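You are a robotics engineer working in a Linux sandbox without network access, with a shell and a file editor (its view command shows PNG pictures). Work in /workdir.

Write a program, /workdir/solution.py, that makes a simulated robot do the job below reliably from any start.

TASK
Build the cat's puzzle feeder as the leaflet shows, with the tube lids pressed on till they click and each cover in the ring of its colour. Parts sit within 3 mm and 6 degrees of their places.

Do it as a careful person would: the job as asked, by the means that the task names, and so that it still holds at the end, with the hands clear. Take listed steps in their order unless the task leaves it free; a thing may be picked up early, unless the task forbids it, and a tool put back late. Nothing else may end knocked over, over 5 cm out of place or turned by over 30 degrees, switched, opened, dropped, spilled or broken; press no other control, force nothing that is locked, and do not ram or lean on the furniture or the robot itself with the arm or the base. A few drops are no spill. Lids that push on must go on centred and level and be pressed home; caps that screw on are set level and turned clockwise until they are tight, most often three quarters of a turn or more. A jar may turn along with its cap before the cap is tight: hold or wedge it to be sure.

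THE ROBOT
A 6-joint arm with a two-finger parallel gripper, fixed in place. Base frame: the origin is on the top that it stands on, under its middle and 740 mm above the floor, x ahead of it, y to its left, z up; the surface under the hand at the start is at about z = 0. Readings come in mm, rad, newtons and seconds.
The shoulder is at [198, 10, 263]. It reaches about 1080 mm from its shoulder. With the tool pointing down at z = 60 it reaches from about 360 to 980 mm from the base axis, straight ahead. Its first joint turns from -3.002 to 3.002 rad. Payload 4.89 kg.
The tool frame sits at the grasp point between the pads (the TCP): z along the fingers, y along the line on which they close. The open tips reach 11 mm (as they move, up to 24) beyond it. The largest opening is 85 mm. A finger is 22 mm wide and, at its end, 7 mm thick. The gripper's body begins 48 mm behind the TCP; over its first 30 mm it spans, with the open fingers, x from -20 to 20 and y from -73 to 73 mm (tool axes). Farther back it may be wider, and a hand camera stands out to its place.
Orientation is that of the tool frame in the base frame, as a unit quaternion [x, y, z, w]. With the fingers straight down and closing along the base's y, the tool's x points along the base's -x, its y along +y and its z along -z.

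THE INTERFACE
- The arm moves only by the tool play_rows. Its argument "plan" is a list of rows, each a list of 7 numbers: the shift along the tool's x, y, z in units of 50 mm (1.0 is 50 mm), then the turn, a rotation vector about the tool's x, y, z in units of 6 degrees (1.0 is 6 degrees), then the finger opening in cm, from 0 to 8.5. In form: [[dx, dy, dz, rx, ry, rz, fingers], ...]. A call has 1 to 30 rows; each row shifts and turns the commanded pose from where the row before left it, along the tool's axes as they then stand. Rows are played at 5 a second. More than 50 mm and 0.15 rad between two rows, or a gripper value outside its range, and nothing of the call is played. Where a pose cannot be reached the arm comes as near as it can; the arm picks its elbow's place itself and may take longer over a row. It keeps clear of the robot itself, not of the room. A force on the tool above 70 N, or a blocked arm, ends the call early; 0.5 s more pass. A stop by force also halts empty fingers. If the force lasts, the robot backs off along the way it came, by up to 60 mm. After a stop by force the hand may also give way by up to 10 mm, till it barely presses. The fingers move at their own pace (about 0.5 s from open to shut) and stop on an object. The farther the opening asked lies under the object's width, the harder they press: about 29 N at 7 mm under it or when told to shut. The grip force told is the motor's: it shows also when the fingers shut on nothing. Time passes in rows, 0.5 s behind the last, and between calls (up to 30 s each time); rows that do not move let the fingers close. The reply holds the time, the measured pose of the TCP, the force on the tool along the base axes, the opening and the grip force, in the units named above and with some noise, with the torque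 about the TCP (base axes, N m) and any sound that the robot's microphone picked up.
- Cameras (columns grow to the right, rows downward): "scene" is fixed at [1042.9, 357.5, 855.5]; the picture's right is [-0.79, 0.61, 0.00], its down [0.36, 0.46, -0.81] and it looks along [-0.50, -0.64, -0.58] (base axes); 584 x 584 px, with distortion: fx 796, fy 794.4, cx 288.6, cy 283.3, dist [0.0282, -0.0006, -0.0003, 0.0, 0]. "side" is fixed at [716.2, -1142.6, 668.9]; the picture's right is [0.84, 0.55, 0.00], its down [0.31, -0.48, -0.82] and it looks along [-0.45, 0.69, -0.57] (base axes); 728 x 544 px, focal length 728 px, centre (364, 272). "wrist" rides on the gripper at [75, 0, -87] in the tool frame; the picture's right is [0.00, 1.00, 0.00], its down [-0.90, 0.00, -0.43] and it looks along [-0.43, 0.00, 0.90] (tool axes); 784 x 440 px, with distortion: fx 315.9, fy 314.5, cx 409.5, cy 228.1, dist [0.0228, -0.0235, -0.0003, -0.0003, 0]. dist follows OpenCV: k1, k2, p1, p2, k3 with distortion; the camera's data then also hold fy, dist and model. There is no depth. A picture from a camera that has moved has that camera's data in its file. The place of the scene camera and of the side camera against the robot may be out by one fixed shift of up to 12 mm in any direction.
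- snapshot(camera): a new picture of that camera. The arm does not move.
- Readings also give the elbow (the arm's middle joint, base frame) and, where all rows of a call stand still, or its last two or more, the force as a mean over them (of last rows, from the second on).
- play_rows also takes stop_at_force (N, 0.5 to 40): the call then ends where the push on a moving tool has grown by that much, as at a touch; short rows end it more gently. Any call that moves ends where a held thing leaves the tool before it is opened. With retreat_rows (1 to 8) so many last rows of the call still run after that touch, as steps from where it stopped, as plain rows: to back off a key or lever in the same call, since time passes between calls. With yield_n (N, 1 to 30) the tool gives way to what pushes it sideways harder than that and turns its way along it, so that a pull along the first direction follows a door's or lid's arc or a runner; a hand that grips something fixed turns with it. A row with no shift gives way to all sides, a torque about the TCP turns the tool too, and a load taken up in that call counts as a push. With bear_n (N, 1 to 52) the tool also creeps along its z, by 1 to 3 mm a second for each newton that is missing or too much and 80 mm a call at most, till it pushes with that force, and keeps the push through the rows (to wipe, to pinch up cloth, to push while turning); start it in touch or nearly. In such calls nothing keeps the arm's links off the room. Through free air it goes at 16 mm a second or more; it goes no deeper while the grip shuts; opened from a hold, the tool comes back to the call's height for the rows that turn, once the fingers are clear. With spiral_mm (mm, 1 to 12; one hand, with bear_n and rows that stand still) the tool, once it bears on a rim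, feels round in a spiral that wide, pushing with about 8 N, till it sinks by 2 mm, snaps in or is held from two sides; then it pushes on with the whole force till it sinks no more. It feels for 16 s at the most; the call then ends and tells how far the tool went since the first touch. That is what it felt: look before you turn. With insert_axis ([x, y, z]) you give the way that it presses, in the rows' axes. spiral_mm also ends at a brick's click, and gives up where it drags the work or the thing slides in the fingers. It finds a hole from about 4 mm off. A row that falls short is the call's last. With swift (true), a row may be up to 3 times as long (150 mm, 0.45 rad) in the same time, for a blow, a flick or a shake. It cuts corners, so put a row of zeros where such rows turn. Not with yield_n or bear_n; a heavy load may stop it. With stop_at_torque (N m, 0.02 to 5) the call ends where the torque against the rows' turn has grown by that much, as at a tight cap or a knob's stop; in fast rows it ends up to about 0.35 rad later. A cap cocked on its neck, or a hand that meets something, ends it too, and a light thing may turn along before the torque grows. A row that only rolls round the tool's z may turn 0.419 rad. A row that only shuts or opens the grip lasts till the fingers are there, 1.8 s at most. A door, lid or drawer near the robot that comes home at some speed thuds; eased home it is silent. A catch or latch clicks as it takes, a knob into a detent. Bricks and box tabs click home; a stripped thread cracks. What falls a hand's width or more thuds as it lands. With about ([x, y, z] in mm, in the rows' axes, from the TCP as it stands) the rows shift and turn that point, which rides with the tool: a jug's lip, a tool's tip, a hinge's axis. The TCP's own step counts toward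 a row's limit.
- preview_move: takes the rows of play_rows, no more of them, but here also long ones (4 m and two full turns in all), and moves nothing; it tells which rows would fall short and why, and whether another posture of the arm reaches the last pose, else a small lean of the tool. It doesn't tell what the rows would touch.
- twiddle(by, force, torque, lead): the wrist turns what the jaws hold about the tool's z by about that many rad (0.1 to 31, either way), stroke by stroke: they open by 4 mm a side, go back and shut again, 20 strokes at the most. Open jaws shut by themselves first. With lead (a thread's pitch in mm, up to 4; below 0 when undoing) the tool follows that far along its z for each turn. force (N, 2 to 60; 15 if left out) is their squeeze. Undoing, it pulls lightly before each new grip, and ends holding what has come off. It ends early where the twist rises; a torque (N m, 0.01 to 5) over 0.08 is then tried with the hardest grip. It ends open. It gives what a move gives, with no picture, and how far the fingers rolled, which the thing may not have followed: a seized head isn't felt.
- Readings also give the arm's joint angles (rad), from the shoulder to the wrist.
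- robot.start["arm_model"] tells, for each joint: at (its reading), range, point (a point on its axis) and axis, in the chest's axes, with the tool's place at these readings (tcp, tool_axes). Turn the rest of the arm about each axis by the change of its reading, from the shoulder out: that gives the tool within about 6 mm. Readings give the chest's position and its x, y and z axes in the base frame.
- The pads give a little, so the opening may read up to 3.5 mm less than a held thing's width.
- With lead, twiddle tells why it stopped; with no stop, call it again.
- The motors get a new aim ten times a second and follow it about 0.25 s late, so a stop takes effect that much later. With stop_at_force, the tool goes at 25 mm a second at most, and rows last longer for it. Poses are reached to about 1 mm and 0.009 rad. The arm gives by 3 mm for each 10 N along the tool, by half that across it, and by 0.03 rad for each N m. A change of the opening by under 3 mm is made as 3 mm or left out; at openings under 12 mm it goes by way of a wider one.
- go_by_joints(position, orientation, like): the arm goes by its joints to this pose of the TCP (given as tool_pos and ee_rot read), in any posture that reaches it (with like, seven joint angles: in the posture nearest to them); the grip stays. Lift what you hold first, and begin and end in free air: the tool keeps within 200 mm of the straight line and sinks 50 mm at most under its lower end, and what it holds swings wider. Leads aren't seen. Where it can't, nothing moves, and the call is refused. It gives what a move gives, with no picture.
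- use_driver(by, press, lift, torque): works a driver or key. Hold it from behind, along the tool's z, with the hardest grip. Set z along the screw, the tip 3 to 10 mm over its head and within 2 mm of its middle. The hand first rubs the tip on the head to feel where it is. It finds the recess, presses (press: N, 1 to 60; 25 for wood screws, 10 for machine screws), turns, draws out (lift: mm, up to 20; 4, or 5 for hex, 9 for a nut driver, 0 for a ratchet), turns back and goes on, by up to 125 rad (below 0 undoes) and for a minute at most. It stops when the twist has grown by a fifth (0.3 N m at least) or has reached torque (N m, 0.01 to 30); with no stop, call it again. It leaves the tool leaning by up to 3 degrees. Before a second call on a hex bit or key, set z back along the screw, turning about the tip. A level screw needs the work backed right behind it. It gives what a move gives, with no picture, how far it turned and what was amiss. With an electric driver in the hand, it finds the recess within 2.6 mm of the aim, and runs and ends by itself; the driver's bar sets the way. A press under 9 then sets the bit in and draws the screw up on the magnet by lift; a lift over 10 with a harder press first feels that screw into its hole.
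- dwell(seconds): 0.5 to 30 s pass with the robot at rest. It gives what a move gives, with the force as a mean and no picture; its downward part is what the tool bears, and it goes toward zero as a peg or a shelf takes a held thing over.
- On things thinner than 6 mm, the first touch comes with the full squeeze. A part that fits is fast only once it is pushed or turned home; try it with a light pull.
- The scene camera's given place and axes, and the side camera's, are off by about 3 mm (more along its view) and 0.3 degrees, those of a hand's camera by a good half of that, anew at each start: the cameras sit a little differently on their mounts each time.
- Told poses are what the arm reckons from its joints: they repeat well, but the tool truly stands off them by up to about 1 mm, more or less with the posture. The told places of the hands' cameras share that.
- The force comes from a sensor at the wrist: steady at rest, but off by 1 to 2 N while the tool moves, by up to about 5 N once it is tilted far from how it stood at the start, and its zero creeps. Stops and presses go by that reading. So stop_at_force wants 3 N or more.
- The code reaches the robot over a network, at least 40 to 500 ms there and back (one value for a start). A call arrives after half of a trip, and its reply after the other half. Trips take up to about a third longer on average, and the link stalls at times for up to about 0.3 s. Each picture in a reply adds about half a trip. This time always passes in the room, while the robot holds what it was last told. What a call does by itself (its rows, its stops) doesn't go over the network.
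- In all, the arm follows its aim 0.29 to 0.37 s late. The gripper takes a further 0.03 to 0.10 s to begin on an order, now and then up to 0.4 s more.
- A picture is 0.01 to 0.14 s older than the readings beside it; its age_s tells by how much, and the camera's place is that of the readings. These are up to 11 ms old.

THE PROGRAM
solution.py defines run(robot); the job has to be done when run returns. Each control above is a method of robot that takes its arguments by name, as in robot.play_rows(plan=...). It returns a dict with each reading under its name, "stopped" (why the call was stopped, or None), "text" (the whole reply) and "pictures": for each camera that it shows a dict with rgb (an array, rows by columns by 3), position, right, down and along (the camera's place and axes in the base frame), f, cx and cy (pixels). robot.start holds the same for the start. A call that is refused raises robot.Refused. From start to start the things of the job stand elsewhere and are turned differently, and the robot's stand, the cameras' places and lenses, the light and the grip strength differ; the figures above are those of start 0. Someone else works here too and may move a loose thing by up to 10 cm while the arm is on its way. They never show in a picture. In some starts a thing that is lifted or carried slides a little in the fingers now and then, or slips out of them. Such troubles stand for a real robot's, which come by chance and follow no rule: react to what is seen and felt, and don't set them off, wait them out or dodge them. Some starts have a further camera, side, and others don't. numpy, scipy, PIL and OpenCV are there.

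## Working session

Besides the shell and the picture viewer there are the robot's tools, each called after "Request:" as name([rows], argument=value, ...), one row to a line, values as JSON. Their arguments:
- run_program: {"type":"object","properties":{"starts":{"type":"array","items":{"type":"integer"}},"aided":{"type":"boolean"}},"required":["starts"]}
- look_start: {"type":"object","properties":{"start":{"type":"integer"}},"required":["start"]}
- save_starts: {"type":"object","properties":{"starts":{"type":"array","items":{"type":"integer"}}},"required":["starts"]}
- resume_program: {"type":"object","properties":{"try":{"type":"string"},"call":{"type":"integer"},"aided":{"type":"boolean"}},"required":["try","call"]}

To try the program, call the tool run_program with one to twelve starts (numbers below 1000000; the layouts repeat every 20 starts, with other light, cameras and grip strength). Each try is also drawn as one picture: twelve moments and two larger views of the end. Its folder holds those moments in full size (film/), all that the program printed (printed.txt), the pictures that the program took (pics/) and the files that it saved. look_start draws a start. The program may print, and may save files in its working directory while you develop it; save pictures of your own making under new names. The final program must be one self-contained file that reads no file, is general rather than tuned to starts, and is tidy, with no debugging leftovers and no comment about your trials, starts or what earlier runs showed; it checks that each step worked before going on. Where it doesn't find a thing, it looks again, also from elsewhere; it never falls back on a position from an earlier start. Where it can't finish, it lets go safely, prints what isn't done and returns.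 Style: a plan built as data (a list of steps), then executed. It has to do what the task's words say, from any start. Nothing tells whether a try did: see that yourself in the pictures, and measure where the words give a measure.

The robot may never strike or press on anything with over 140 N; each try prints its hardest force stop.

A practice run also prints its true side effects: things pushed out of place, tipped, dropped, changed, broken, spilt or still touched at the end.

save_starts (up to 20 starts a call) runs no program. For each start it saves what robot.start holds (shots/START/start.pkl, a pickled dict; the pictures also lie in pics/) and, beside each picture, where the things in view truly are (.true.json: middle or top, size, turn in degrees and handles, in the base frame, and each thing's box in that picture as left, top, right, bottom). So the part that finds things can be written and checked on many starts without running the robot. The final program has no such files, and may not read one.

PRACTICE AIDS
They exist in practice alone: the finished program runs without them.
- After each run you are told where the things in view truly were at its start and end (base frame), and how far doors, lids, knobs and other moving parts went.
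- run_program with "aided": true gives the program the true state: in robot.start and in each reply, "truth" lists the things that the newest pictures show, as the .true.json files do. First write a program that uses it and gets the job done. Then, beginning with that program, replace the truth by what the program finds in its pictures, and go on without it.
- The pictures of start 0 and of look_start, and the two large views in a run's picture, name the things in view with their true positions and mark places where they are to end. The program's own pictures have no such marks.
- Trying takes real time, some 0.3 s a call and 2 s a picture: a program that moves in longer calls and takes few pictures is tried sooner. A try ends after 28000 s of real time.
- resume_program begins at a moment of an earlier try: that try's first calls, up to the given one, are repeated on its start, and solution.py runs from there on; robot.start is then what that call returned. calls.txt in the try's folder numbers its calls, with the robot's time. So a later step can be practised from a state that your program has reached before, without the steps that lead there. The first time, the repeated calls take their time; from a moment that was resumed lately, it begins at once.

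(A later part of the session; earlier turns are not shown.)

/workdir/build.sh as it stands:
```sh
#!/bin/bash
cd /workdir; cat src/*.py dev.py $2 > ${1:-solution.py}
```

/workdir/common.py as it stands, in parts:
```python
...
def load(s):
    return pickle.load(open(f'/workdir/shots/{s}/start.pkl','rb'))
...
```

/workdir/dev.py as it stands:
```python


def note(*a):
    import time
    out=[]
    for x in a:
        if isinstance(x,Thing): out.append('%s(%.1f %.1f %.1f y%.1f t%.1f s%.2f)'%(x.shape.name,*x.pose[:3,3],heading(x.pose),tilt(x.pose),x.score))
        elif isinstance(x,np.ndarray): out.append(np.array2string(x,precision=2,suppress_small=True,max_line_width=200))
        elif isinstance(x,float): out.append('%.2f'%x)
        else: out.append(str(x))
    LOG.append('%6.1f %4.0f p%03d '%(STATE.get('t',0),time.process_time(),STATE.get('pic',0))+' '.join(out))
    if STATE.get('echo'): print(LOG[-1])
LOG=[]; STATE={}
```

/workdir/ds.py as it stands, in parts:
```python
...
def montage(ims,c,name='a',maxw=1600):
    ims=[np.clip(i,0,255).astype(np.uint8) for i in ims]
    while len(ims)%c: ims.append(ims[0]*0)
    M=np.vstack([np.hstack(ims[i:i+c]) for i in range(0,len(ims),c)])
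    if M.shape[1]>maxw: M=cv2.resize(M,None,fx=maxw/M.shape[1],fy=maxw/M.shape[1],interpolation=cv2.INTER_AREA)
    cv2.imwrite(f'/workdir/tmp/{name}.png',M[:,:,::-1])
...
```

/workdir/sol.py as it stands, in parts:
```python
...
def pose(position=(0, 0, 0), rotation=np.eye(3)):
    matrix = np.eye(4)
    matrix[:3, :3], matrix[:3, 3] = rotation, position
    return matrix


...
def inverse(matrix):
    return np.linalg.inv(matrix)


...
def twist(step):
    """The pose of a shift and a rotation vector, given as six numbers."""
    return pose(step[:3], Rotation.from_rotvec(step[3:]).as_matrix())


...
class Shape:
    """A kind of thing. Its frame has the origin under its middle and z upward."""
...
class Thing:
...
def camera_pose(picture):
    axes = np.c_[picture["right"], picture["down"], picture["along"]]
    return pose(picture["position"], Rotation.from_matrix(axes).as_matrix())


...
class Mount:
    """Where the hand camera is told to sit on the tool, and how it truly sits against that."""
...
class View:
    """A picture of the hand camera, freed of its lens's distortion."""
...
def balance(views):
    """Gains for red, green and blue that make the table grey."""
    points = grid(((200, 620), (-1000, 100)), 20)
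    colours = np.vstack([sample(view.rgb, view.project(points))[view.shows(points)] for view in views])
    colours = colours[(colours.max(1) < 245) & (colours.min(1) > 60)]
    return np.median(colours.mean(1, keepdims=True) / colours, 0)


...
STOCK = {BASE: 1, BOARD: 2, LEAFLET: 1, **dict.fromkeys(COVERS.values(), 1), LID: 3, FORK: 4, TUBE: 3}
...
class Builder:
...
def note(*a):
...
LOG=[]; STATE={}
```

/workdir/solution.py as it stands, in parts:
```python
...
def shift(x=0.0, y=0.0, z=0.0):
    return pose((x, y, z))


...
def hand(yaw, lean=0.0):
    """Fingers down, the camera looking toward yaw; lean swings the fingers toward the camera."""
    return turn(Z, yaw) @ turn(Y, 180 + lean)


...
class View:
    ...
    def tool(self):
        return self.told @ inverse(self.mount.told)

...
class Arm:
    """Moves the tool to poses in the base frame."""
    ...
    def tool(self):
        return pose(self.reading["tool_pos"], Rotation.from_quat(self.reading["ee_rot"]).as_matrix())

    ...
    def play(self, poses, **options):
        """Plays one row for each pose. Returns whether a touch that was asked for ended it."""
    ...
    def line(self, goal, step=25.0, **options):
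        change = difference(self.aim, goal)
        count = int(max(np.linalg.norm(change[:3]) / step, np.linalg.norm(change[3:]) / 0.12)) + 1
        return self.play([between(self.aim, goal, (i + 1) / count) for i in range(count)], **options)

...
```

View /workdir/runs/010_start0/film.png

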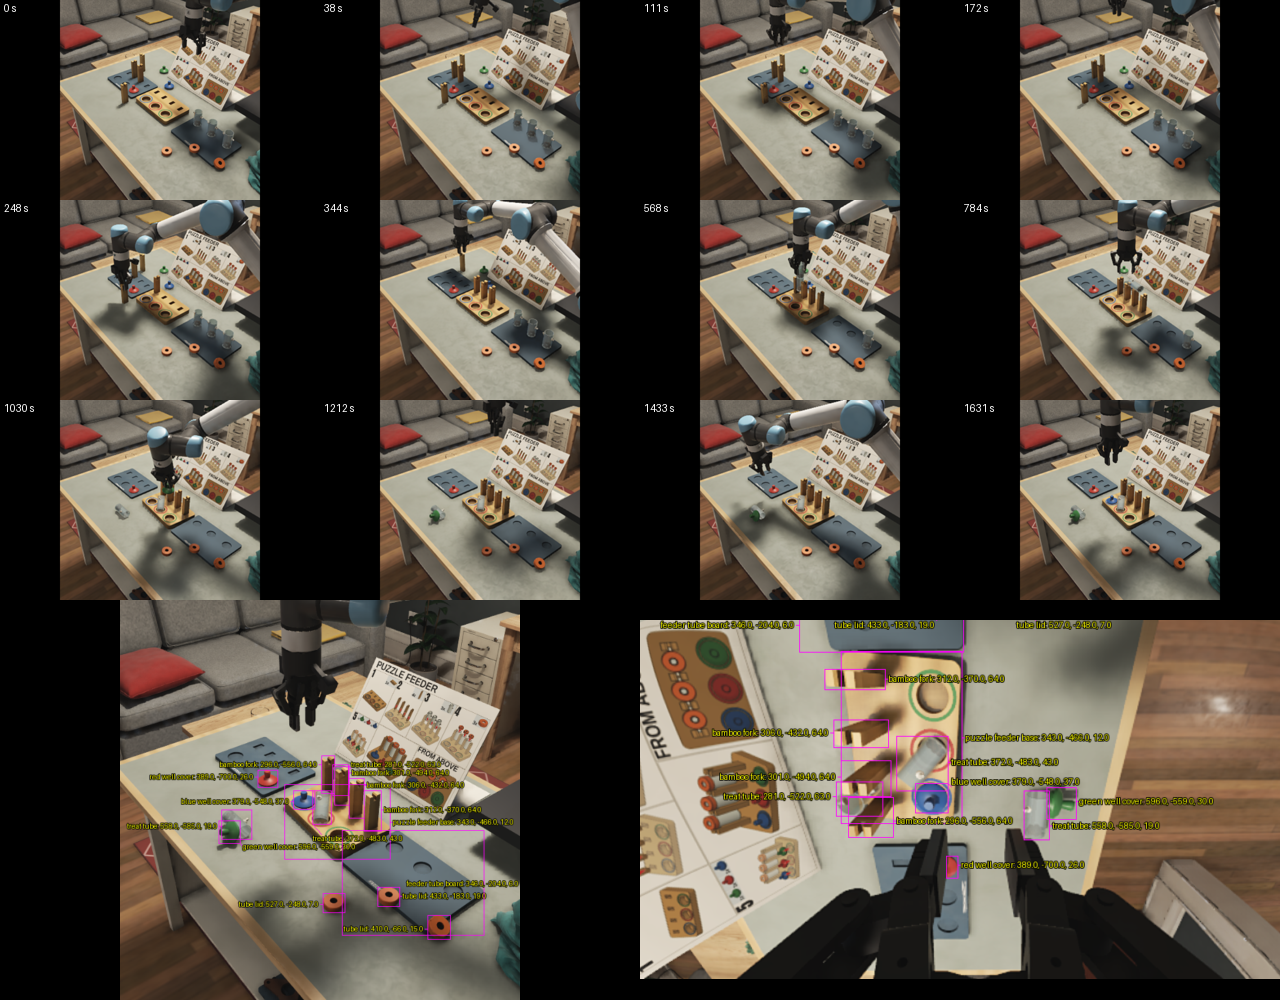

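```bash
cd /workdir; ls runs/010_start0 runs/010_start0/pics | head -20; cat runs/010_start0/pics/001_wrist.json; cat devworld.py; cat common.py; cat feas.py | head -40
```

```text
runs/010_start0:
calls.txt
film
film.png
log.txt
pics
printed.txt
solution.py
widths.pkl

runs/010_start0/pics:
000_scene.json
000_scene.png
000_side.json
000_side.png
000_wrist.json
000_wrist.png
004_wrist.json
004_wrist.png
006_wrist.json
def things_from(truth):
    out=[]
    for t in truth:
        n=t['name']
        if 'size' not in t:
            out.append(Thing(Shape('cloth',[cylinder(100,0,50),cylinder(60,0,110)],np.zeros((0,5,3))),shift(*t['centre'][:2]))); continue
        sh={'puzzle feeder base':BASE,'bamboo fork':FORK,'treat tube':TUBE,'tube lid':LID,'puzzle feeder leaflet':LEAFLET}.get(n) or (BOARD if 'board' in n else COVERS[n.split()[0]])
        P=shift(*t['centre'])@turn(Z,t['yaw'])
        if t['tilt']>60: P=P@turn(X,90)
        P=P@shift(z=-t['size'][2]/2)
        if t['tilt']==0: P[2,3]=t['foot_top_z'][0]
        out.append(Thing(sh,P))
    return out
import pickle, json, numpy as np, cv2
def load(s):
    return pickle.load(open(f'/workdir/shots/{s}/start.pkl','rb'))
def truth(s):
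    out=[]
    for c in ('scene','side','wrist'):
        try: T=json.load(open(f'/workdir/shots/{s}/pics/000_{c}.true.json'))['things']
        except FileNotFoundError: continue
        for t in T:
            if not any(o['name']==t['name'] and o['centre']==t['centre'] for o in out): out.append(t)
    return out
def proj(c,P):
    P=np.asarray(P,float); d=P-c['position']
    z=d@c['along']; x=(d@c['right'])/z; y=(d@c['down'])/z
    k1,k2,p1,p2,k3=c.get('dist',np.zeros(5)); r2=x*x+y*y; s=1+r2*(k1+r2*(k2+r2*k3))
    xd=x*s+2*p1*x*y+p2*(r2+2*x*x); yd=y*s+p1*(r2+2*y*y)+2*p2*x*y
    return np.stack([c['f']*xd+c['cx'],c.get('fy',c['f'])*yd+c['cy']],-1)
def rect(c,o,u,v,n,m,res):
    I,J=np.meshgrid((np.arange(n)-n/2)*res,(np.arange(m)-m/2)*res)
    P=np.array(o,float)+I[...,None]*np.array(u)+J[...,None]*np.array(v)
    uv=proj(c,P).astype(np.float32)
    return cv2.remap(c['rgb'],uv[...,0],uv[...,1],cv2.INTER_CUBIC)
def grid(im,res,step=10):
    im=im.copy(); h,w=im.shape[:2]
    for k in range(-40,41):
        x=int(round(w/2+k*step/res)); y=int(round(h/2+k*step/res))
        if 0<=x<w: im[::3,x]=(0,255,255) if k else (255,0,255)
        if 0<=y<h: im[y,::3]=(0,255,255) if k else (255,0,255)
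    return im
def pk(f):
    import glob
    return pickle.load(open(sorted(glob.glob(f))[0],'rb'))
def save(im,n='a'): cv2.imwrite(f'/workdir/tmp/{n}.png',im[:,:,::-1])
def ray(c,uv):
    K=np.array([[c['f'],0,c['cx']],[0,c.get('fy',c['f']),c['cy']],[0,0,1]])
    x,y=cv2.undistortPoints(np.array([[uv]],float),K,np.array(c.get('dist',np.zeros(5)),float))[0,0]
    d=x*c['right']+y*c['down']+c['along']; return d/np.linalg.norm(d)
def tri(obs):
    A=np.zeros((3,3));b=np.zeros(3)
    for c,uv in obs:
        d=ray(c,uv);M=np.eye(3)-np.outer(d,d);A+=M;b+=M@c['position']
    return np.linalg.solve(A,b)
def onz(c,uv,z):
    d=ray(c,uv); return c['position']+d*(z-c['position'][2])/d[2]
from sol import *
import common
exec(open('devworld.py').read())
def alltruth(s):
    A=common.truth(s)
    if s!=14:
        for t in common.truth(s+20):
            if not any(u['name']==t['name'] and np.linalg.norm(np.subtract(u['centre'],t['centre']))<3 for u in A): A.append(t)
    if not any('leaflet' in t['name'] for t in A):
        b=[t for t in A if t['name']=='bamboo fork' and t['centre'][2]>60]
        A.append(dict(name='puzzle feeder leaflet',centre=[42,max(u['centre'][1] for u in b)+255,133],size=[420,193,265],yaw=90,tilt=0,foot_top_z=[0,265]))
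    return A
if __name__=='__main__':
  for s in range(20):
    k=Kinematics(common.load(s)); things=things_from(alltruth(s)); line=[]
    for t in things:
        if not t.shape.grips: continue
        others=[x for o in things for x in o.solids()]
        best=None
        for lean in (0,15,30,45,60):
            for gi,(w,hs,pd) in enumerate(t.shape.grips):
                yaws=range(0,360,15) if t.shape.round else ([90,270] if (t.shape is FORK and gi==0) else [0,180])
                G=[t.pose@shift(z=hs[0]+(3 if t.shape is LID else 0))@hand(y,sg*lean)@shift(z=pd-finger_reach(w)) for y in yaws for sg in (1,-1)]
                sp=Space(k,others,w+14); r=np.minimum(sp.room_at(G),sp.room_at([g@shift(z=-30) for g in G]))
                if best is None or r.max()>best[1]: best=(lean,r.max())
            if best[1]>3: break
        if best[0]>0 or best[1]<3: line.append('%s(%d,%d) lean %d room %.0f'%(t.shape.name,t.pose[0,3],t.pose[1,3],*best))
    print(s,'; '.join(line))cat: runs/010_start0/pics/001_wrist.json: No such file or directory
```

```bash
cd /workdir; grep -v "measure\|confirms\|in hand" runs/010_start1/log.txt | head -90 | cut -c1-200; grep -v "measure\|confirms\|in hand" runs/010_start2/log.txt | head -60 | cut -c1-200
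```

```text
  40.5    7 p009 found base base(371.5 -552.3 -0.1 y85.4 t0.0 s0.83)
  40.5    8 p009 found board board(346.8 -833.3 0.3 y90.0 t0.0 s0.75) board(345.4 -264.2 -0.5 y90.1 t0.0 s0.74)
  40.5   21 p009 found leaflet leaflet(47.5 -584.8 5.5 y93.9 t0.1 s0.69)
  40.5   23 p009 found green cover green cover(597.5 -694.8 -0.9 y1.3 t1.2 s0.69)
  40.5   26 p009 found red cover red cover(412.3 -746.4 45.1 y-114.3 t123.0 s0.35)
  40.5   27 p009 found blue cover blue cover(392.3 -833.1 7.9 y0.1 t0.1 s0.63)
  40.5   30 p009 found lid lid(384.3 -330.1 11.8 y0.0 t0.4 s0.87) lid(183.0 -140.3 0.0 y0.0 t1.3 s0.78) lid(437.5 -251.8 10.6 y0.5 t27.9 s0.68)
  40.5   36 p009 found fork fork(581.9 -829.0 -0.2 y-8.4 t0.2 s0.71) fork(211.7 -853.6 -0.9 y168.7 t0.2 s0.70) fork(306.9 -864.7 5.7 y90.3 t0.2 s0.69) fork(306.8 -804.8 6.1 y90.4 t0.3 s0.67)
  40.5   41 p009 found tube tube(206.7 -228.3 0.5 y63.1 t1.4 s0.51) tube(306.7 -265.8 6.1 y-90.5 t3.0 s0.43) tube(544.1 -234.5 -0.5 y15.8 t1.2 s0.42)
 102.2   42 p015 mount [-0.95  0.52  2.93] [-0.3   0.28 -0.23] 6
 102.2   42 p015 STEP fork 1 1
 128.2   45 p020 found red cover
 172.6   56 p029 found red cover red cover(372.3 -747.8 42.5 y87.8 t120.3 s0.39)
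 172.6   56 p029 TROUBLE a red cover nearby was not where it had been seen
 172.6   56 p029 STEP fork 1 2
 192.1   57 p031 grip fork(306.7 -805.1 6.1 y89.8 t0.0 s0.74) lean 0.00 rel 0.00 hold [  0.     0.   111.94]
 204.7   57 p031 closed 16.00 [-0.56 -0.05  0.73]
 223.6   58 p034 insert fork 1 (0, 0) before [ 0.04 -0.15 20.04] after [-0.06 -0.05  9.04]  [0.7 0.2 0.9]
 233.5   58 p035 insert fork 1 (0, 0) before [-0.53  0.54 20.11] after [-0.33  0.54 19.11]  [0.5 0.1 0.3]
 245.5   58 p036 insert fork 1 (0.8, 0) before [ 0.4   0.63 20.09] after [0.5  0.23 0.09]  [ 1.2 -0.7  1. ]
 253.9   59 p038 in place fork 1 [0.47 0.47 0.93] 0.01 -0.03
 253.9   59 p038 STEP fork 2 1
 258.5   59 p039 grip fork(306.4 -864.9 6.6 y90.2 t0.0 s0.69) lean 0.00 rel 0.00 hold [  0.     0.   111.94]
 270.3   59 p039 closed 16.00 [0.64 0.28 0.8 ]
 292.5   60 p042 insert fork 2 (0, 0) before [ 0.41 -0.51 20.38] after [ 0.11 -0.01 -0.22]  [ 0.5 -0.2  0.5]
 301.9   61 p044 in place fork 2 [ 0.18 -0.11  1.13] 0.01 0.38
 301.9   61 p044 STEP fork 3 1
 310.7   62 p046 grip fork(211.1 -854.0 0.5 y169.1 t0.0 s0.75) lean 0.00 rel 0.00 hold [  0.    -0.   111.94]
 320.3   62 p046 closed 16.00 [ 0.1   0.05 -0.26]
 341.9   62 p049 insert fork 3 (0, 0) before [-0.17  0.5  21.9 ] after [ 0.13  0.1  -0.1 ]  [0.6 0.2 0.1]
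 350.5   63 p051 in place fork 3 [ 0.18 -0.02  0.92] 0.01 -0.19
 350.5   63 p051 STEP fork 4 1
 359.6   64 p053 grip fork(581.7 -828.8 0.0 y-8.4 t0.0 s0.78) lean 22.50 rel 22.50 hold [ 38.27   0.   104.33]
 369.3   64 p053 closed 16.00 [-0.31  0.21 -0.89]
 387.1   64 p056 insert fork 4 (0, 0) before [-0.01 -0.3  22.54] after [ 0.69 -1.3  18.64]  [-0.7 -0.5  0.4]
 396.5   65 p057 insert fork 4 (0, 0) before [ 0.81  0.34 20.34] after [ 0.81  0.24 18.64]  [-0.7 -0.8  1. ]
 406.1   65 p058 insert fork 4 (0.8, 0) before [ 0.09  0.41 20.43] after [-0.11  0.01 18.73]  [-0.4 -0.7  1.1]
 413.3   65 p059 insert fork 4 (-0.8, 0) before [ 0.15 -0.16 20.55] after [ 0.25 -0.16 18.55]  [-0.1 -0.8  0.3]
 421.8   65 p060 insert fork 4 (0, 0.8) before [-0.09  0.11 20.11] after [-0.19  0.01 18.61]  [-0.4 -1.   0.8]
 429.1   66 p061 insert fork 4 (0, -0.8) before [-0.24 -0.07 20.1 ] after [-0.34 -0.17 18.7 ]  [-0.4 -0.5  1.3]
 436.3   66 p062 insert fork 4 (1.5, 0) before [-0.06  0.02 20.22] after [ 0.14 -0.28 18.62]  [ 0.  -0.6  1. ]
 446.1   66 p063 insert fork 4 (-1.5, 0) before [-0.26 -0.36 19.66] after [-0.76 -0.16 16.36]  [-0.9 -0.5  1.5]
 447.6   66 p063 TROUBLE fork 4 does not go in
 447.6   66 p063 STEP fork 4 2
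 460.8   67 p066 insert fork 4 (0, 0) before [-0.27  0.53 20.33] after [ 0.03  0.13 18.23]  [-0.3 -1.1  1.2]
 470.5   67 p067 insert fork 4 (0, 0) before [ 0.    0.33 21.17] after [ 0.1   0.43 18.27]  [-0.1 -0.5  1.3]
 480.1   68 p068 insert fork 4 (0.8, 0) before [ 0.32  0.17 20.33] after [ 0.32 -0.03 18.53]  [-0.4 -0.6  0.9]
 489.9   68 p069 insert fork 4 (-0.8, 0) before [-0.48  0.59 20.44] after [-0.88  0.29 16.94]  [-0.8 -0.7  0.5]
 499.6   68 p070 insert fork 4 (0, 0.8) before [ 0.33 -0.05 20.17] after [ 0.23  0.15 18.57]  [-0.6 -0.9  0.9]
 509.3   69 p071 insert fork 4 (0, -0.8) before [-0.63  0.31 20.6 ] after [-0.63  0.01 18.3 ]  [-0.4 -1.1  0.8]
 516.6   69 p072 insert fork 4 (1.5, 0) before [ 0.16 -0.1  20.46] after [ 0.06  0.1  18.36]  [-0.1 -1.1  1.2]
 526.2   69 p073 insert fork 4 (-1.5, 0) before [-0.44  0.3  20.1 ] after [ 0.96 -0.1  18.3 ]  [-0.6 -0.8  0.9]
 527.6   69 p073 TROUBLE fork 4 does not go in
 527.6   69 p073 STEP fork 4 3
 540.8   70 p076 insert fork 4 (0, 0) before [-0.84 -0.02 20.79] after [-0.84 -0.02 18.49]  [-0.5 -1.   0.9]
 550.5   70 p077 insert fork 4 (0, 0) before [-0.12 -0.71 20.39] after [-0.02 -0.81 18.39]  [-0.3 -1.1  0.7]
 560.2   70 p078 insert fork 4 (0.8, 0) before [-0.61  0.29 20.5 ] after [-0.51  0.09 18.5 ]  [-0.3 -1.2  0.7]
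 568.5   71 p079 insert fork 4 (-0.8, 0) before [ 0.23 -0.14 19.94] after [ 0.13 -0.14 18.24]  [-0.2 -1.   0.9]
 578.4   71 p080 insert fork 4 (0, 0.8) before [ 0.    0.37 20.34] after [-0.2   0.37 18.24]  [ 0.  -0.9  0.8]
 588.2   71 p081 insert fork 4 (0, -0.8) before [ 0.27  0.25 19.85] after [ 0.37  0.25 18.15]  [ 0.2 -1.1  1.4]
 596.9   72 p082 insert fork 4 (1.5, 0) before [-0.1  -0.1  20.73] after [ 0.   -0.1  18.53]  [-0.2 -1.   0.6]
 606.3   72 p083 insert fork 4 (-1.5, 0) before [ 0.31 -0.43 20.23] after [ 0.21 -0.43 18.33]  [ 0.  -1.1  0.8]
 607.6   72 p083 TROUBLE fork 4 does not go in
 607.6   72 p083 STEP fork 4 4
 620.8   73 p086 insert fork 4 (0, 0) before [ 0.25 -0.13 20.03] after [-0.05 -0.23 18.23]  [-0.3 -1.2  1.1]
 630.5   73 p087 insert fork 4 (0, 0) before [-0.37  0.25 20.43] after [ 0.03  1.05 18.03]  [-0.9 -1.   0.7]
 636.7   73 p088 insert fork 4 (0.8, 0) before [-0.04 -0.09 20.16] after [-0.14 -0.09 18.16]  [-0.6 -1.   1.1]
 642.9   73 p089 insert fork 4 (-0.8, 0) before [-0.06 -0.25 20.66] after [-0.06 -0.15 17.96]  [-0.6 -0.8  1.2]
 651.6   74 p090 insert fork 4 (0, 0.8) before [-0.18  0.21 20.03] after [ 0.12  0.51 17.93]  [ 0.1 -1.1  0.7]
 661.6   74 p091 insert fork 4 (0, -0.8) before [ 0.15  0.43 20.26] after [ 0.35  0.03 18.16]  [-0.2 -1.2  0.9]
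 671.2   74 p092 insert fork 4 (1.5, 0) before [ 0.45 -0.48 20.01] after [ 0.55 -0.48 18.51]  [-0.9 -1.1  0.9]
 680.7   75 p093 insert fork 4 (-1.5, 0) before [-0.33  0.2  20.04] after [-0.13  0.5  18.44]  [ 0.  -1.   0.9]
 682.1   75 p093 TROUBLE fork 4 does not go in
 682.1   75 p093 STEP fork 4 5
 695.3   75 p096 insert fork 4 (0, 0) before [ 0.05 -0.5  19.99] after [-0.15 -0.4  18.39]  [-0.6 -0.9  1. ]
 704.9   76 p097 insert fork 4 (0, 0) before [-0.4   0.13 20.52] after [ 0.1   0.63 18.42]  [-0.7 -1.   0.9]
 714.6   76 p098 insert fork 4 (0.8, 0) before [-0.21 -0.23 20.26] after [-0.21 -0.33 18.36]  [-0.3 -0.7  0.5]
 720.8   76 p099 insert fork 4 (-0.8, 0) before [-0.   -0.25 20.77] after [-0.2  -0.15 18.17]  [-0.3 -0.6  0.9]
 730.6   76 p100 insert fork 4 (0, 0.8) before [-0.29 -0.5  20.49] after [-0.29 -0.5  18.09]  [-0.5 -1.2  1.1]
 736.8   77 p101 insert fork 4 (0, -0.8) before [ 0.17  0.11 20.32] after [ 0.07  0.31 18.12]  [-0.2 -1.3  1.4]
 742.8   77 p102 insert fork 4 (1.5, 0) before [ 0.05 -0.26 20.53] after [-0.05 -0.26 18.13]  [-0.5 -0.9  1.3]
 752.5   77 p103 insert fork 4 (-1.5, 0) before [ 0.61 -0.2  20.88] after [-0.19  0.7  18.28]  [ 0.1 -1.3  1. ]
 753.8   77 p103 TROUBLE fork 4 does not go in
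 753.8   77 p103 STEP fork 4 6
 764.8   78 p106 insert fork 4 (0, 0) before [-0.15 -0.01 20.35] after [-0.15  0.29 18.55]  [-0.1 -0.9  1. ]
 773.2   78 p107 insert fork 4 (0, 0) before [-0.19  0.13 20.35] after [ 0.71  0.33 18.45]  [-0.9 -1.1  0.8]
 782.7   79 p108 insert fork 4 (0.8, 0) before [ 0.22  0.48 20.32] after [ 0.02  0.38 18.42]  [-0.5 -1.   1.1]
 791.1   79 p109 insert fork 4 (-0.8, 0) before [-0.15  0.16 20.47] after [-0.25  0.26 18.07]  [-0.3 -1.1  0.8]
 800.8   79 p110 insert fork 4 (0, 0.8) before [-0.7   0.13 20.32] after [-0.6   0.33 18.02]  [-0.6 -1.5  1. ]
 810.8   80 p111 insert fork 4 (0, -0.8) before [-0.17  0.22 20.55] after [-0.37  0.42 18.25]  [-0.2 -1.2  1.4]
  42.2    6 p009 found base base(320.0 -599.3 -0.2 y90.6 t0.0 s0.83)
  42.2    8 p009 found board board(343.8 -886.0 -0.3 y90.0 t0.0 s0.73) board(352.3 -292.7 -0.6 y90.4 t0.0 s0.52)
  42.2   20 p009 found leaflet leaflet(41.0 -587.6 5.5 y84.6 t0.1 s0.65)
  42.2   22 p009 found green cover green cover(606.6 -783.2 -0.3 y-0.1 t0.5 s0.68)
  42.2   26 p009 found red cover red cover(395.4 -788.6 33.7 y-21.0 t128.3 s0.36)
  42.2   27 p009 found blue cover blue cover(555.4 -597.0 -0.3 y-0.6 t0.3 s0.73)
  42.2   36 p009 found lid lid(434.0 -296.9 11.7 y-10.6 t1.8 s0.78) lid(446.9 -375.0 10.2 y89.1 t29.1 s0.70) lid(321.8 -160.2 10.4 y178.6 t27.9 s0.69)
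  42.2   42 p009 found fork fork(223.2 -812.8 0.2 y30.4 t0.3 s0.72) fork(133.0 -953.4 -0.1 y138.2 t0.4 s0.71) fork(304.0 -856.0 6.2 y90.1 t0.3 s0.70) fork(304.0 -916.0 6.1 y90.2 t0.3 s0.68)
  42.2   48 p009 found tube tube(313.0 -294.6 6.6 y-90.1 t3.0 s0.46) tube(315.1 -382.3 6.4 y-90.1 t2.1 s0.44) tube(244.9 -371.7 0.1 y-12.6 t1.5 s0.40)
 104.1   48 p015 mount [-0.91  0.14  2.2 ] [-0.12  0.07 -0.15] 6
 104.1   48 p015 STEP fork 1 1
 115.7   50 p017 grip fork(223.3 -812.3 0.4 y30.7 t0.0 s0.71) lean 0.00 rel 0.00 hold [  0.    -0.   111.94]
 124.5   50 p017 closed 16.00 [-0.14  0.01  0.69]
 139.3   50 p020 insert fork 1 (0, 0) before [ 0.03 -0.03 19.78] after [ 0.53  0.27 16.08]  [0.3 0.3 1. ]
 151.8   51 p021 insert fork 1 (0, 0) before [ 0.6   0.6  20.94] after [0.2  0.8  0.34]  [ 0.2 -0.4  0.7]
 160.2   51 p023 in place fork 1 [-0.65  0.08  0.33] 0.01 0.48
 160.2   51 p023 STEP fork 2 1
 184.3   54 p028 found red cover
 228.7   65 p037 found red cover red cover(397.4 -787.8 33.9 y-27.5 t123.2 s0.33)
 228.7   65 p037 TROUBLE a red cover nearby was not where it had been seen
 228.7   65 p037 STEP fork 2 2
 249.0   66 p039 grip fork(303.9 -855.7 7.2 y90.2 t0.0 s0.70) lean 0.01 rel 0.00 hold [  0.     0.   111.94]
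 261.1   66 p039 closed 16.00 [ 0.27  0.14 -0.51]
 284.1   67 p042 insert fork 2 (0, 0) before [ 0.07 -0.5  20.15] after [0.17 0.4  0.25]  [-0.2 -0.3  1.2]
 292.5   67 p044 in place fork 2 [-0.11  0.27  0.55] 0.00 -0.09
 292.5   67 p044 STEP fork 3 1
 302.5   68 p046 grip fork(304.1 -915.2 6.7 y90.3 t0.0 s0.73) lean 15.00 rel 15.00 hold [ 25.88  -0.   107.77]
 313.9   68 p046 closed 30.10 [-0.08 -0.17  0.21]
 335.5   69 p049 insert fork 3 (0, 0) before [ 0.45 -0.89 20.9 ] after [ 0.35 -0.49  0.5 ]  [0.6 0.2 0.6]
 343.8   69 p051 in place fork 3 [ 0.13 -0.57  0.53] 0.01 0.70
 343.8   69 p051 STEP fork 4 1
 354.5   70 p053 grip fork(133.6 -952.3 0.8 y138.5 t0.0 s0.71) lean 15.00 rel 15.00 hold [ 25.88  -0.   108.53]
 366.8   70 p053 closed 16.00 [0.95 0.19 0.43]
 389.0   71 p056 insert fork 4 (0, 0) before [-0.26 -0.01 20.  ] after [-0.26  0.09 19.7 ]  [0.3 0.1 1.5]
 396.6   71 p057 insert fork 4 (0, 0) before [-0.26  0.04 20.47] after [ 0.04  0.24 16.37]  [ 0.3 -0.6  0.3]
 406.4   71 p058 insert fork 4 (0.8, 0) before [-0.06 -0.01 20.8 ] after [-0.76  0.19  0.4 ]  [-0.4  0.6  1.5]
 414.7   72 p060 in place fork 4 [-0.17  0.18  0.34] 0.01 -0.13
 414.7   72 p060 STEP tube 1 1
 424.9   74 p062 grip tube(316.4 -381.0 6.3 y-89.3 t0.0 s0.57) lean 0.01 rel 0.00 hold [ 0.    0.   78.38]
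 439.3   74 p062 closed 38.10 [-0.04  0.56 -0.33]
 459.3   75 p065 insert tube 1 (0, 0) before [ 0.02  0.23 16.01] after [0.22 0.03 1.21]  [ 0.2 -0.5  1.8]
 467.8   76 p067 TROUBLE tube 1 does not sit right
 467.8   76 p067 STEP tube 1 2
 493.2   79 p072 found red cover
 493.2   83 p072 found tube tube(341.8 -832.6 14.8 y178.5 t87.8 s0.33)
 541.0   94 p081 found red cover red cover(407.2 -790.0 41.0 y-82.2 t120.8 s0.32)
 541.0  116 p081 found tube
 541.0  116 p081 TROUBLE the tube was not where it had been seen
 541.0  116 p081 STEP tube 1 3
 579.6  118 p083 grip tube(245.6 -371.8 0.1 y39.2 t0.0 s0.31) lean 0.00 rel 0.00 hold [ 0.    0.   78.38]
 590.8  118 p083 closed 38.10 [-0.17  0.24 -0.89]
 610.6  119 p086 insert tube 1 (0, 0) before [-0.13 -0.22 43.39] after [-0.33 -1.32 43.99]  [0.8 0.6 7.2]
 620.8  119 p087 insert tube 1 (0, 0) before [-0.1  -0.56 42.9 ] after [-0.3  -1.46 43.4 ]  [0.  0.3 8.8]
 630.9  120 p088 insert tube 1 (0.8, 0) before [ 0.17 -0.21 40.2 ] after [-0.23 -0.11 41.  ]  [-0.5  2.6  9.8]
 640.9  120 p089 insert tube 1 (-0.8, 0) before [-0.08 -0.64 38.54] after [-0.38 -0.04 39.04]  [-0.2  2.4 10.5]
 651.1  120 p090 insert tube 1 (0, 0.8) before [ 0.19 -0.23 37.  ] after [-0.21  0.67 37.3 ]  [ 0.   1.9 11.4]
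 661.7  121 p091 insert tube 1 (0, -0.8) before [-0.3   0.31 14.97] after [-0.7  -0.99 12.67]  [-0.4  0.2  0.7]
 668.0  121 p092 TROUBLE the base is not where it was
 668.0  121 p092 STEP tube 1 4
 682.8  122 p095 insert tube 1 (0, 0) before [ 0.    0.69 16.27] after [ 0.8  -0.41 13.07]  [ 0.2 -0.5  2.3]
```

```bash
cd /workdir; cat runs/010_start0/pics/004_wrist.json; echo; sed -n 1,12p runs/010_start0/calls.txt | cut -c1-250; cat > rv.py <<'EOF'
from ds import *
import json,re,os
def run_dir(n,s): return glob.glob(f'/workdir/runs/{n:03d}_start{s}')[0]
def pic_of(f):
    j=json.load(open(f[:-4]+'.json')); j=j.get('camera',j) if isinstance(j.get('camera'),dict) else j
    j['rgb']=cv2.imread(f)[:,:,::-1]; return j
class Run:
    def __init__(s,n,st):
        s.d=run_dir(n,st); s.files=sorted(glob.glob(s.d+'/pics/*_wrist.png'),key=lambda f:int(os.path.basename(f).split('_')[0]))
        s.widths=[85]+pickle.load(open(s.d+'/widths.pkl','rb'))
        s.state=[None]+pickle.load(open(s.d+'/state.pkl','rb')) if os.path.exists(s.d+'/state.pkl') else None
        from common import load
        if s.state: s.mount=Mount(*s.state[-1]['mount'])
        else:
            st0=load(st); tool=pose(st0['tool_pos'],Rotation.from_quat(st0['ee_rot']).as_matrix())
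            s.mount=Mount(inverse(tool)@camera_pose(pic_of(s.files[0])))
            l=[l for l in open(s.d+'/log.txt') if ' mount ' in l][0]
            a,b=[np.array(x.split(),float) for x in re.findall(r'\[(.*?)\]',l)]
            s.mount.error=twist(np.r_[a,np.radians(b)])
            s.mount.balance=balance([s.view(i) for i in range(1,10)])
    def view(s,i,load=()): return View(pic_of(s.files[i]),s.mount,s.widths[i],load)
    def things(s,i):
        sh={x.name:x for x in STOCK}
        return [Thing(sh.get(n) or Shape('cloth',so,np.zeros(0)),p,sc,pl) for n,p,sc,pl,so in s.state[i]['things']]
EOF
cat > devrun.py <<'EOF'


_run=run
MAXT=4; LIMIT=1700
_init=Builder.__init__
def _i(self,robot): _init(self,robot); STATE['b']=self
Builder.__init__=_i
class Abort(BaseException): pass
class Spy:
    def __init__(self,r): self.r=r; self.start=r.start; self.Refused=r.Refused; self.widths=[]; self.w=85; self.state=[]; self.calls=[]
    def snap(self):
        b=STATE['b']; a=b.arm; m=a.mount
        return dict(things=[(t.shape.name,t.pose.copy(),t.score,t.placed,t.shape.solids if t.shape.name=='cloth' else None) for t in b.bench.things],
                    hold=(a.load.thing.shape.name,a.load.hold.copy()) if a.load else None,mount=(m.told,m.error.copy(),m.balance),aim=a.aim.copy(),tool=a.tool)
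    def __getattr__(self,n):
        f=getattr(self.r,n)
        def g(**k):
            if sum('TROUBLE' in l for l in LOG)>=MAXT or STATE.get('t',0)>LIMIT: raise Abort()
            out=f(**k)
            if 'time_s' in out: STATE['t']=out['time_s']
            if 'grip_width' in out: self.w=out['grip_width']
            if n=='snapshot':
                STATE['pic']=STATE.get('pic',0)+1; self.widths.append(self.w); self.state.append(self.snap())
            else: self.calls.append((n,k,STATE['b'].arm.aim.copy() if 'b' in STATE else None,{a:b for a,b in out.items() if a not in ('pictures','truth')}))
            if out.get('heard') and out['heard']!='snap': note('HEARD',out['heard'])
            if out.get('stopped') and 'as much as was asked' not in out['stopped']: note('STOPPED',out['stopped'],np.array(out['tool_pos']))
            return out
        return g
def run(robot):
    import traceback,pickle
    spy=Spy(robot)
    try: _run(spy)
    except Abort: note('ABORT'); print('ABORT')
    except Exception: note('CRASH',traceback.format_exc()); print('CRASH',traceback.format_exc()[-600:])
    note('END')
    st=[dict(s,things=[(*t[:4],[(x.pose,x.half,x.rounding) for x in t[4]] if t[4] else None) for t in s['things']]) for s in spy.state]
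    open('log.txt','w').write('\n'.join(LOG)+'\n'); pickle.dump(spy.widths,open('widths.pkl','wb')); pickle.dump(st,open('state.pkl','wb')); pickle.dump(spy.calls,open('calls.pkl','wb'))
EOF
sed -i "s/Shape('cloth',so,np.zeros(0))/Shape('cloth',[Solid(*x) for x in so],np.zeros(0))/" rv.py
./build.sh sol.py; export OMP_NUM_THREADS=1 OPENBLAS_NUM_THREADS=1
grep -n "p05[3-8]" runs/010_start1/log.txt | cut -c1-200
python -c "
from rv import *
r=Run(10,1); q=Run(10,0)
montage([r.view(54).rgb,r.view(56).rgb,q.view(62).rgb,q.view(63).rgb,q.view(64).rgb,q.view(17).rgb],2)
"
```

```text
{"position": [450.3, 134.4, 454.6], "right": [1.0, -0.0017, -0.0025], "down": [0.0003, -0.7602, 0.6497], "along": [-0.003, -0.6497, -0.7602], "f": 315.9, "cx": 409.5, "cy": 228.1, "fy": 314.5, "dist": [0.0228, -0.0235, -0.0003, -0.0003, 0], "model": "radial", "age_s": 0.041}
1 1.4 s play_rows
2 5.8 s play_rows
3 6.1 s snapshot
4 8.6 s play_rows
5 8.9 s snapshot
6 11.9 s play_rows
7 12.2 s snapshot
8 17.6 s play_rows
9 17.9 s snapshot
10 24.3 s play_rows
11 24.7 s snapshot
12 31.0 s play_rows
91: 359.6   63 p053 measure fork(581.6 -828.4 0.7 y-8.5 t0.0 s0.73) fork(581.7 -828.8 0.0 y-8.4 t0.0 s0.78) 2
92: 359.6   63 p053 confirms 0.84 1.00
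93: 359.6   64 p053 grip fork(581.7 -828.8 0.0 y-8.4 t0.0 s0.78) lean 22.50 rel 22.50 hold [ 38.27   0.   104.33]
94: 369.3   64 p053 closed 16.00 [-0.31  0.21 -0.89]
95: 371.2   64 p054 in hand 0.72 0.72 [ 36.    -0.07 105.62] change [-1.82 -0.07  0.13] [-0.01  0.05  0.11]
96: 379.3   64 p055 in hand 0.77 0.77 [ 35.94  -0.08 105.98] change [-0.07 -0.02  0.36] [0.04 0.04 0.06]
97: 379.3   64 p055 measure base(371.4 -552.6 0.0 y85.5 t0.1 s0.81) base(371.9 -552.3 -0.1 y85.4 t0.1 s0.45) 1
98: 381.9   64 p056 in hand 0.73 0.73 [ 35.92  -0.11 105.72] change [-0.01 -0.02 -0.26] [-0.03  0.04  0.06]
99: 381.9   64 p056 measure base(371.9 -552.3 -0.1 y85.4 t0.1 s0.45) base(371.8 -552.3 -0.3 y85.4 t0.1 s0.61) 2
100: 387.1   64 p056 insert fork 4 (0, 0) before [-0.01 -0.3  22.54] after [ 0.69 -1.3  18.64]  [-0.7 -0.5  0.4]
101: 389.6   64 p057 in hand 0.73 0.73 [ 35.98  -0.11 105.63] change [ 0.06 -0.01 -0.09] [-0.02  0.02  0.02]
102: 389.6   65 p057 measure base(371.8 -552.3 -0.3 y85.4 t0.1 s0.61) base(371.7 -552.5 -0.3 y85.5 t0.1 s0.65) 2
103: 396.5   65 p057 insert fork 4 (0, 0) before [ 0.81  0.34 20.34] after [ 0.81  0.24 18.64]  [-0.7 -0.8  1. ]
104: 399.1   65 p058 in hand 0.74 0.74 [ 35.95  -0.13 105.62] change [-0.03 -0.02 -0.01] [-0.02  0.03  0.08]
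105: 399.1   65 p058 measure base(371.7 -552.5 -0.3 y85.5 t0.1 s0.65) base(371.8 -552.6 -0.3 y85.5 t0.2 s0.64) 2
106: 406.1   65 p058 insert fork 4 (0.8, 0) before [ 0.09  0.41 20.43] after [-0.11  0.01 18.73]  [-0.4 -0.7  1.1]
```

View /workdir/tmp/a.png

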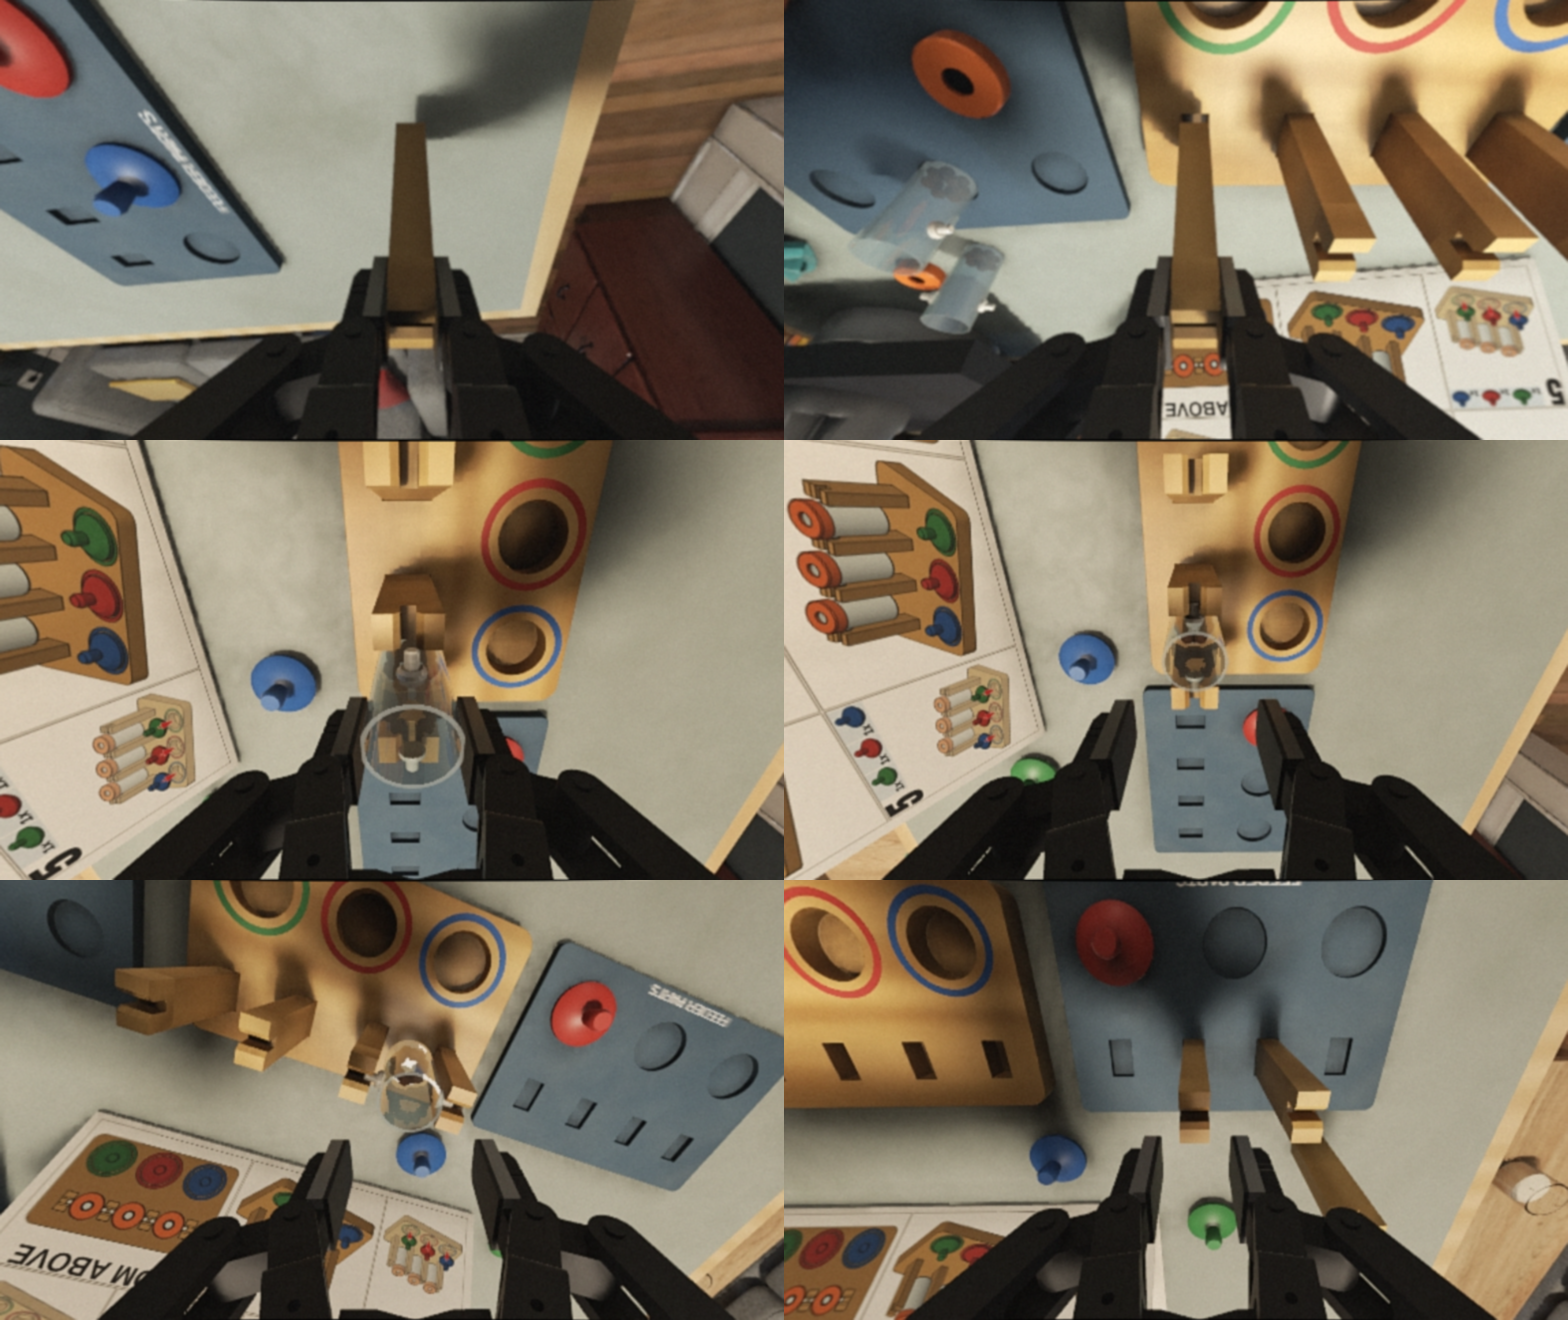

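```bash
cd /workdir; cat > x1.py <<'EOF'

def run(robot):
    arm=Arm(robot); out=[]
    def rec(tag):
        d=arm.tool[:3,3]-arm.aim[:3,3]; r=Rotation.from_matrix(arm.tool[:3,:3]@arm.aim[:3,:3].T).as_rotvec()*1000
        out.append('%s t%.1f aim %s err %s rot(mrad) %s q %s'%(tag,arm.reading['time_s'],np.round(arm.aim[:3,3],2),np.round(d,2),np.round(r,1),arm.reading['joint angles']))
    arm.line(pose((330,-520,300))@hand(0),30); rec('arrive')
    for i in range(3): arm.play([arm.aim]); rec('zero')
    for i in range(3): arm.reading=robot.dwell(seconds=1); rec('dwell')
    for i in range(10): arm.play([shift(x=0.25)@arm.aim]); rec('x+')
    for i in range(10): arm.play([shift(x=-0.25)@arm.aim]); rec('x-')
    for i in range(10): arm.play([shift(y=0.25)@arm.aim]); rec('y+')
    for i in range(10): arm.play([shift(y=-0.25)@arm.aim]); rec('y-')
    for i in range(12): arm.play([shift(z=-2)@arm.aim]); rec('z-')
    for i in range(4): arm.line(shift(z=-8)@arm.aim,1.6,stop_at_force=4); rec('z-8')
    for i in range(4): arm.line(shift(z=-8)@arm.aim,10); rec('z-8 fast')
    out.append(arm.reading['text'])
    open('log.txt','w').write('\n'.join(out)+'\n')
EOF
./build.sh solution.py x1.py
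```

```text
(no output)
```

Request:
run_program(starts=[0], aided=true)

```text
start 0: the program ran to its end; ended at 85 s after 67 calls; force stops 0; side effects: none; picture: runs/011_start0/film.png
truly, at the start (base frame, mm): puzzle feeder base middle [348.0, -506.0, 12.0], turned 90.0 degrees; bamboo fork middle [214.0, -865.0, 58.0], turned -177.0 degrees; bamboo fork middle [305.0, -815.0, 64.0], turned 90.0 degrees; bamboo fork middle [305.0, -755.0, 64.0], turned 90.0 degrees; bamboo fork middle [476.0, -652.0, 58.0], turned -85.0 degrees; treat tube middle [308.0, -292.0, 45.0], turned 90.0 degrees; treat tube middle [308.0, -204.0, 45.0], turned 90.0 degrees; treat tube middle [308.0, -116.0, 45.0], turned 90.0 degrees; blue well cover middle [203.0, -622.0, 20.0], turned -134.0 degrees; red well cover middle [389.0, -700.0, 26.0], turned 90.0 degrees; green well cover middle [118.0, -774.0, 20.0], turned -55.0 degrees; tube lid middle [527.0, -248.0, 7.0], turned 96.0 degrees; tube lid middle [433.0, -183.0, 19.0], turned -166.0 degrees; tube lid middle [410.0, -66.0, 15.0], turned -100.0 degrees; puzzle feeder leaflet middle [43.0, -506.0, 133.0], turned 91.0 degrees; feeder tube board middle [346.0, -204.0, 6.0], turned 90.0 degrees
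truly, at the end (base frame, mm): puzzle feeder base middle [348.0, -506.0, 12.0], turned 90.0 degrees; bamboo fork middle [214.0, -865.0, 58.0], turned -177.0 degrees; bamboo fork middle [305.0, -815.0, 64.0], turned 90.0 degrees; bamboo fork middle [305.0, -755.0, 64.0], turned 90.0 degrees; bamboo fork middle [476.0, -652.0, 58.0], turned -85.0 degrees; treat tube middle [308.0, -292.0, 45.0], turned 90.0 degrees; treat tube middle [308.0, -204.0, 45.0], turned 90.0 degrees; treat tube middle [308.0, -116.0, 45.0], turned 90.0 degrees; blue well cover middle [203.0, -622.0, 20.0], turned -134.0 degrees; red well cover middle [389.0, -700.0, 26.0], turned 90.0 degrees; green well cover middle [118.0, -774.0, 20.0], turned -55.0 degrees; tube lid middle [527.0, -248.0, 7.0], turned 96.0 degrees; tube lid middle [433.0, -183.0, 19.0], turned -166.0 degrees; tube lid middle [410.0, -66.0, 15.0], turned -100.0 degrees; puzzle feeder leaflet middle [43.0, -506.0, 133.0], turned 91.0 degrees; feeder fork board middle [345.0, -785.0, 6.0], turned 90.0 degrees
```

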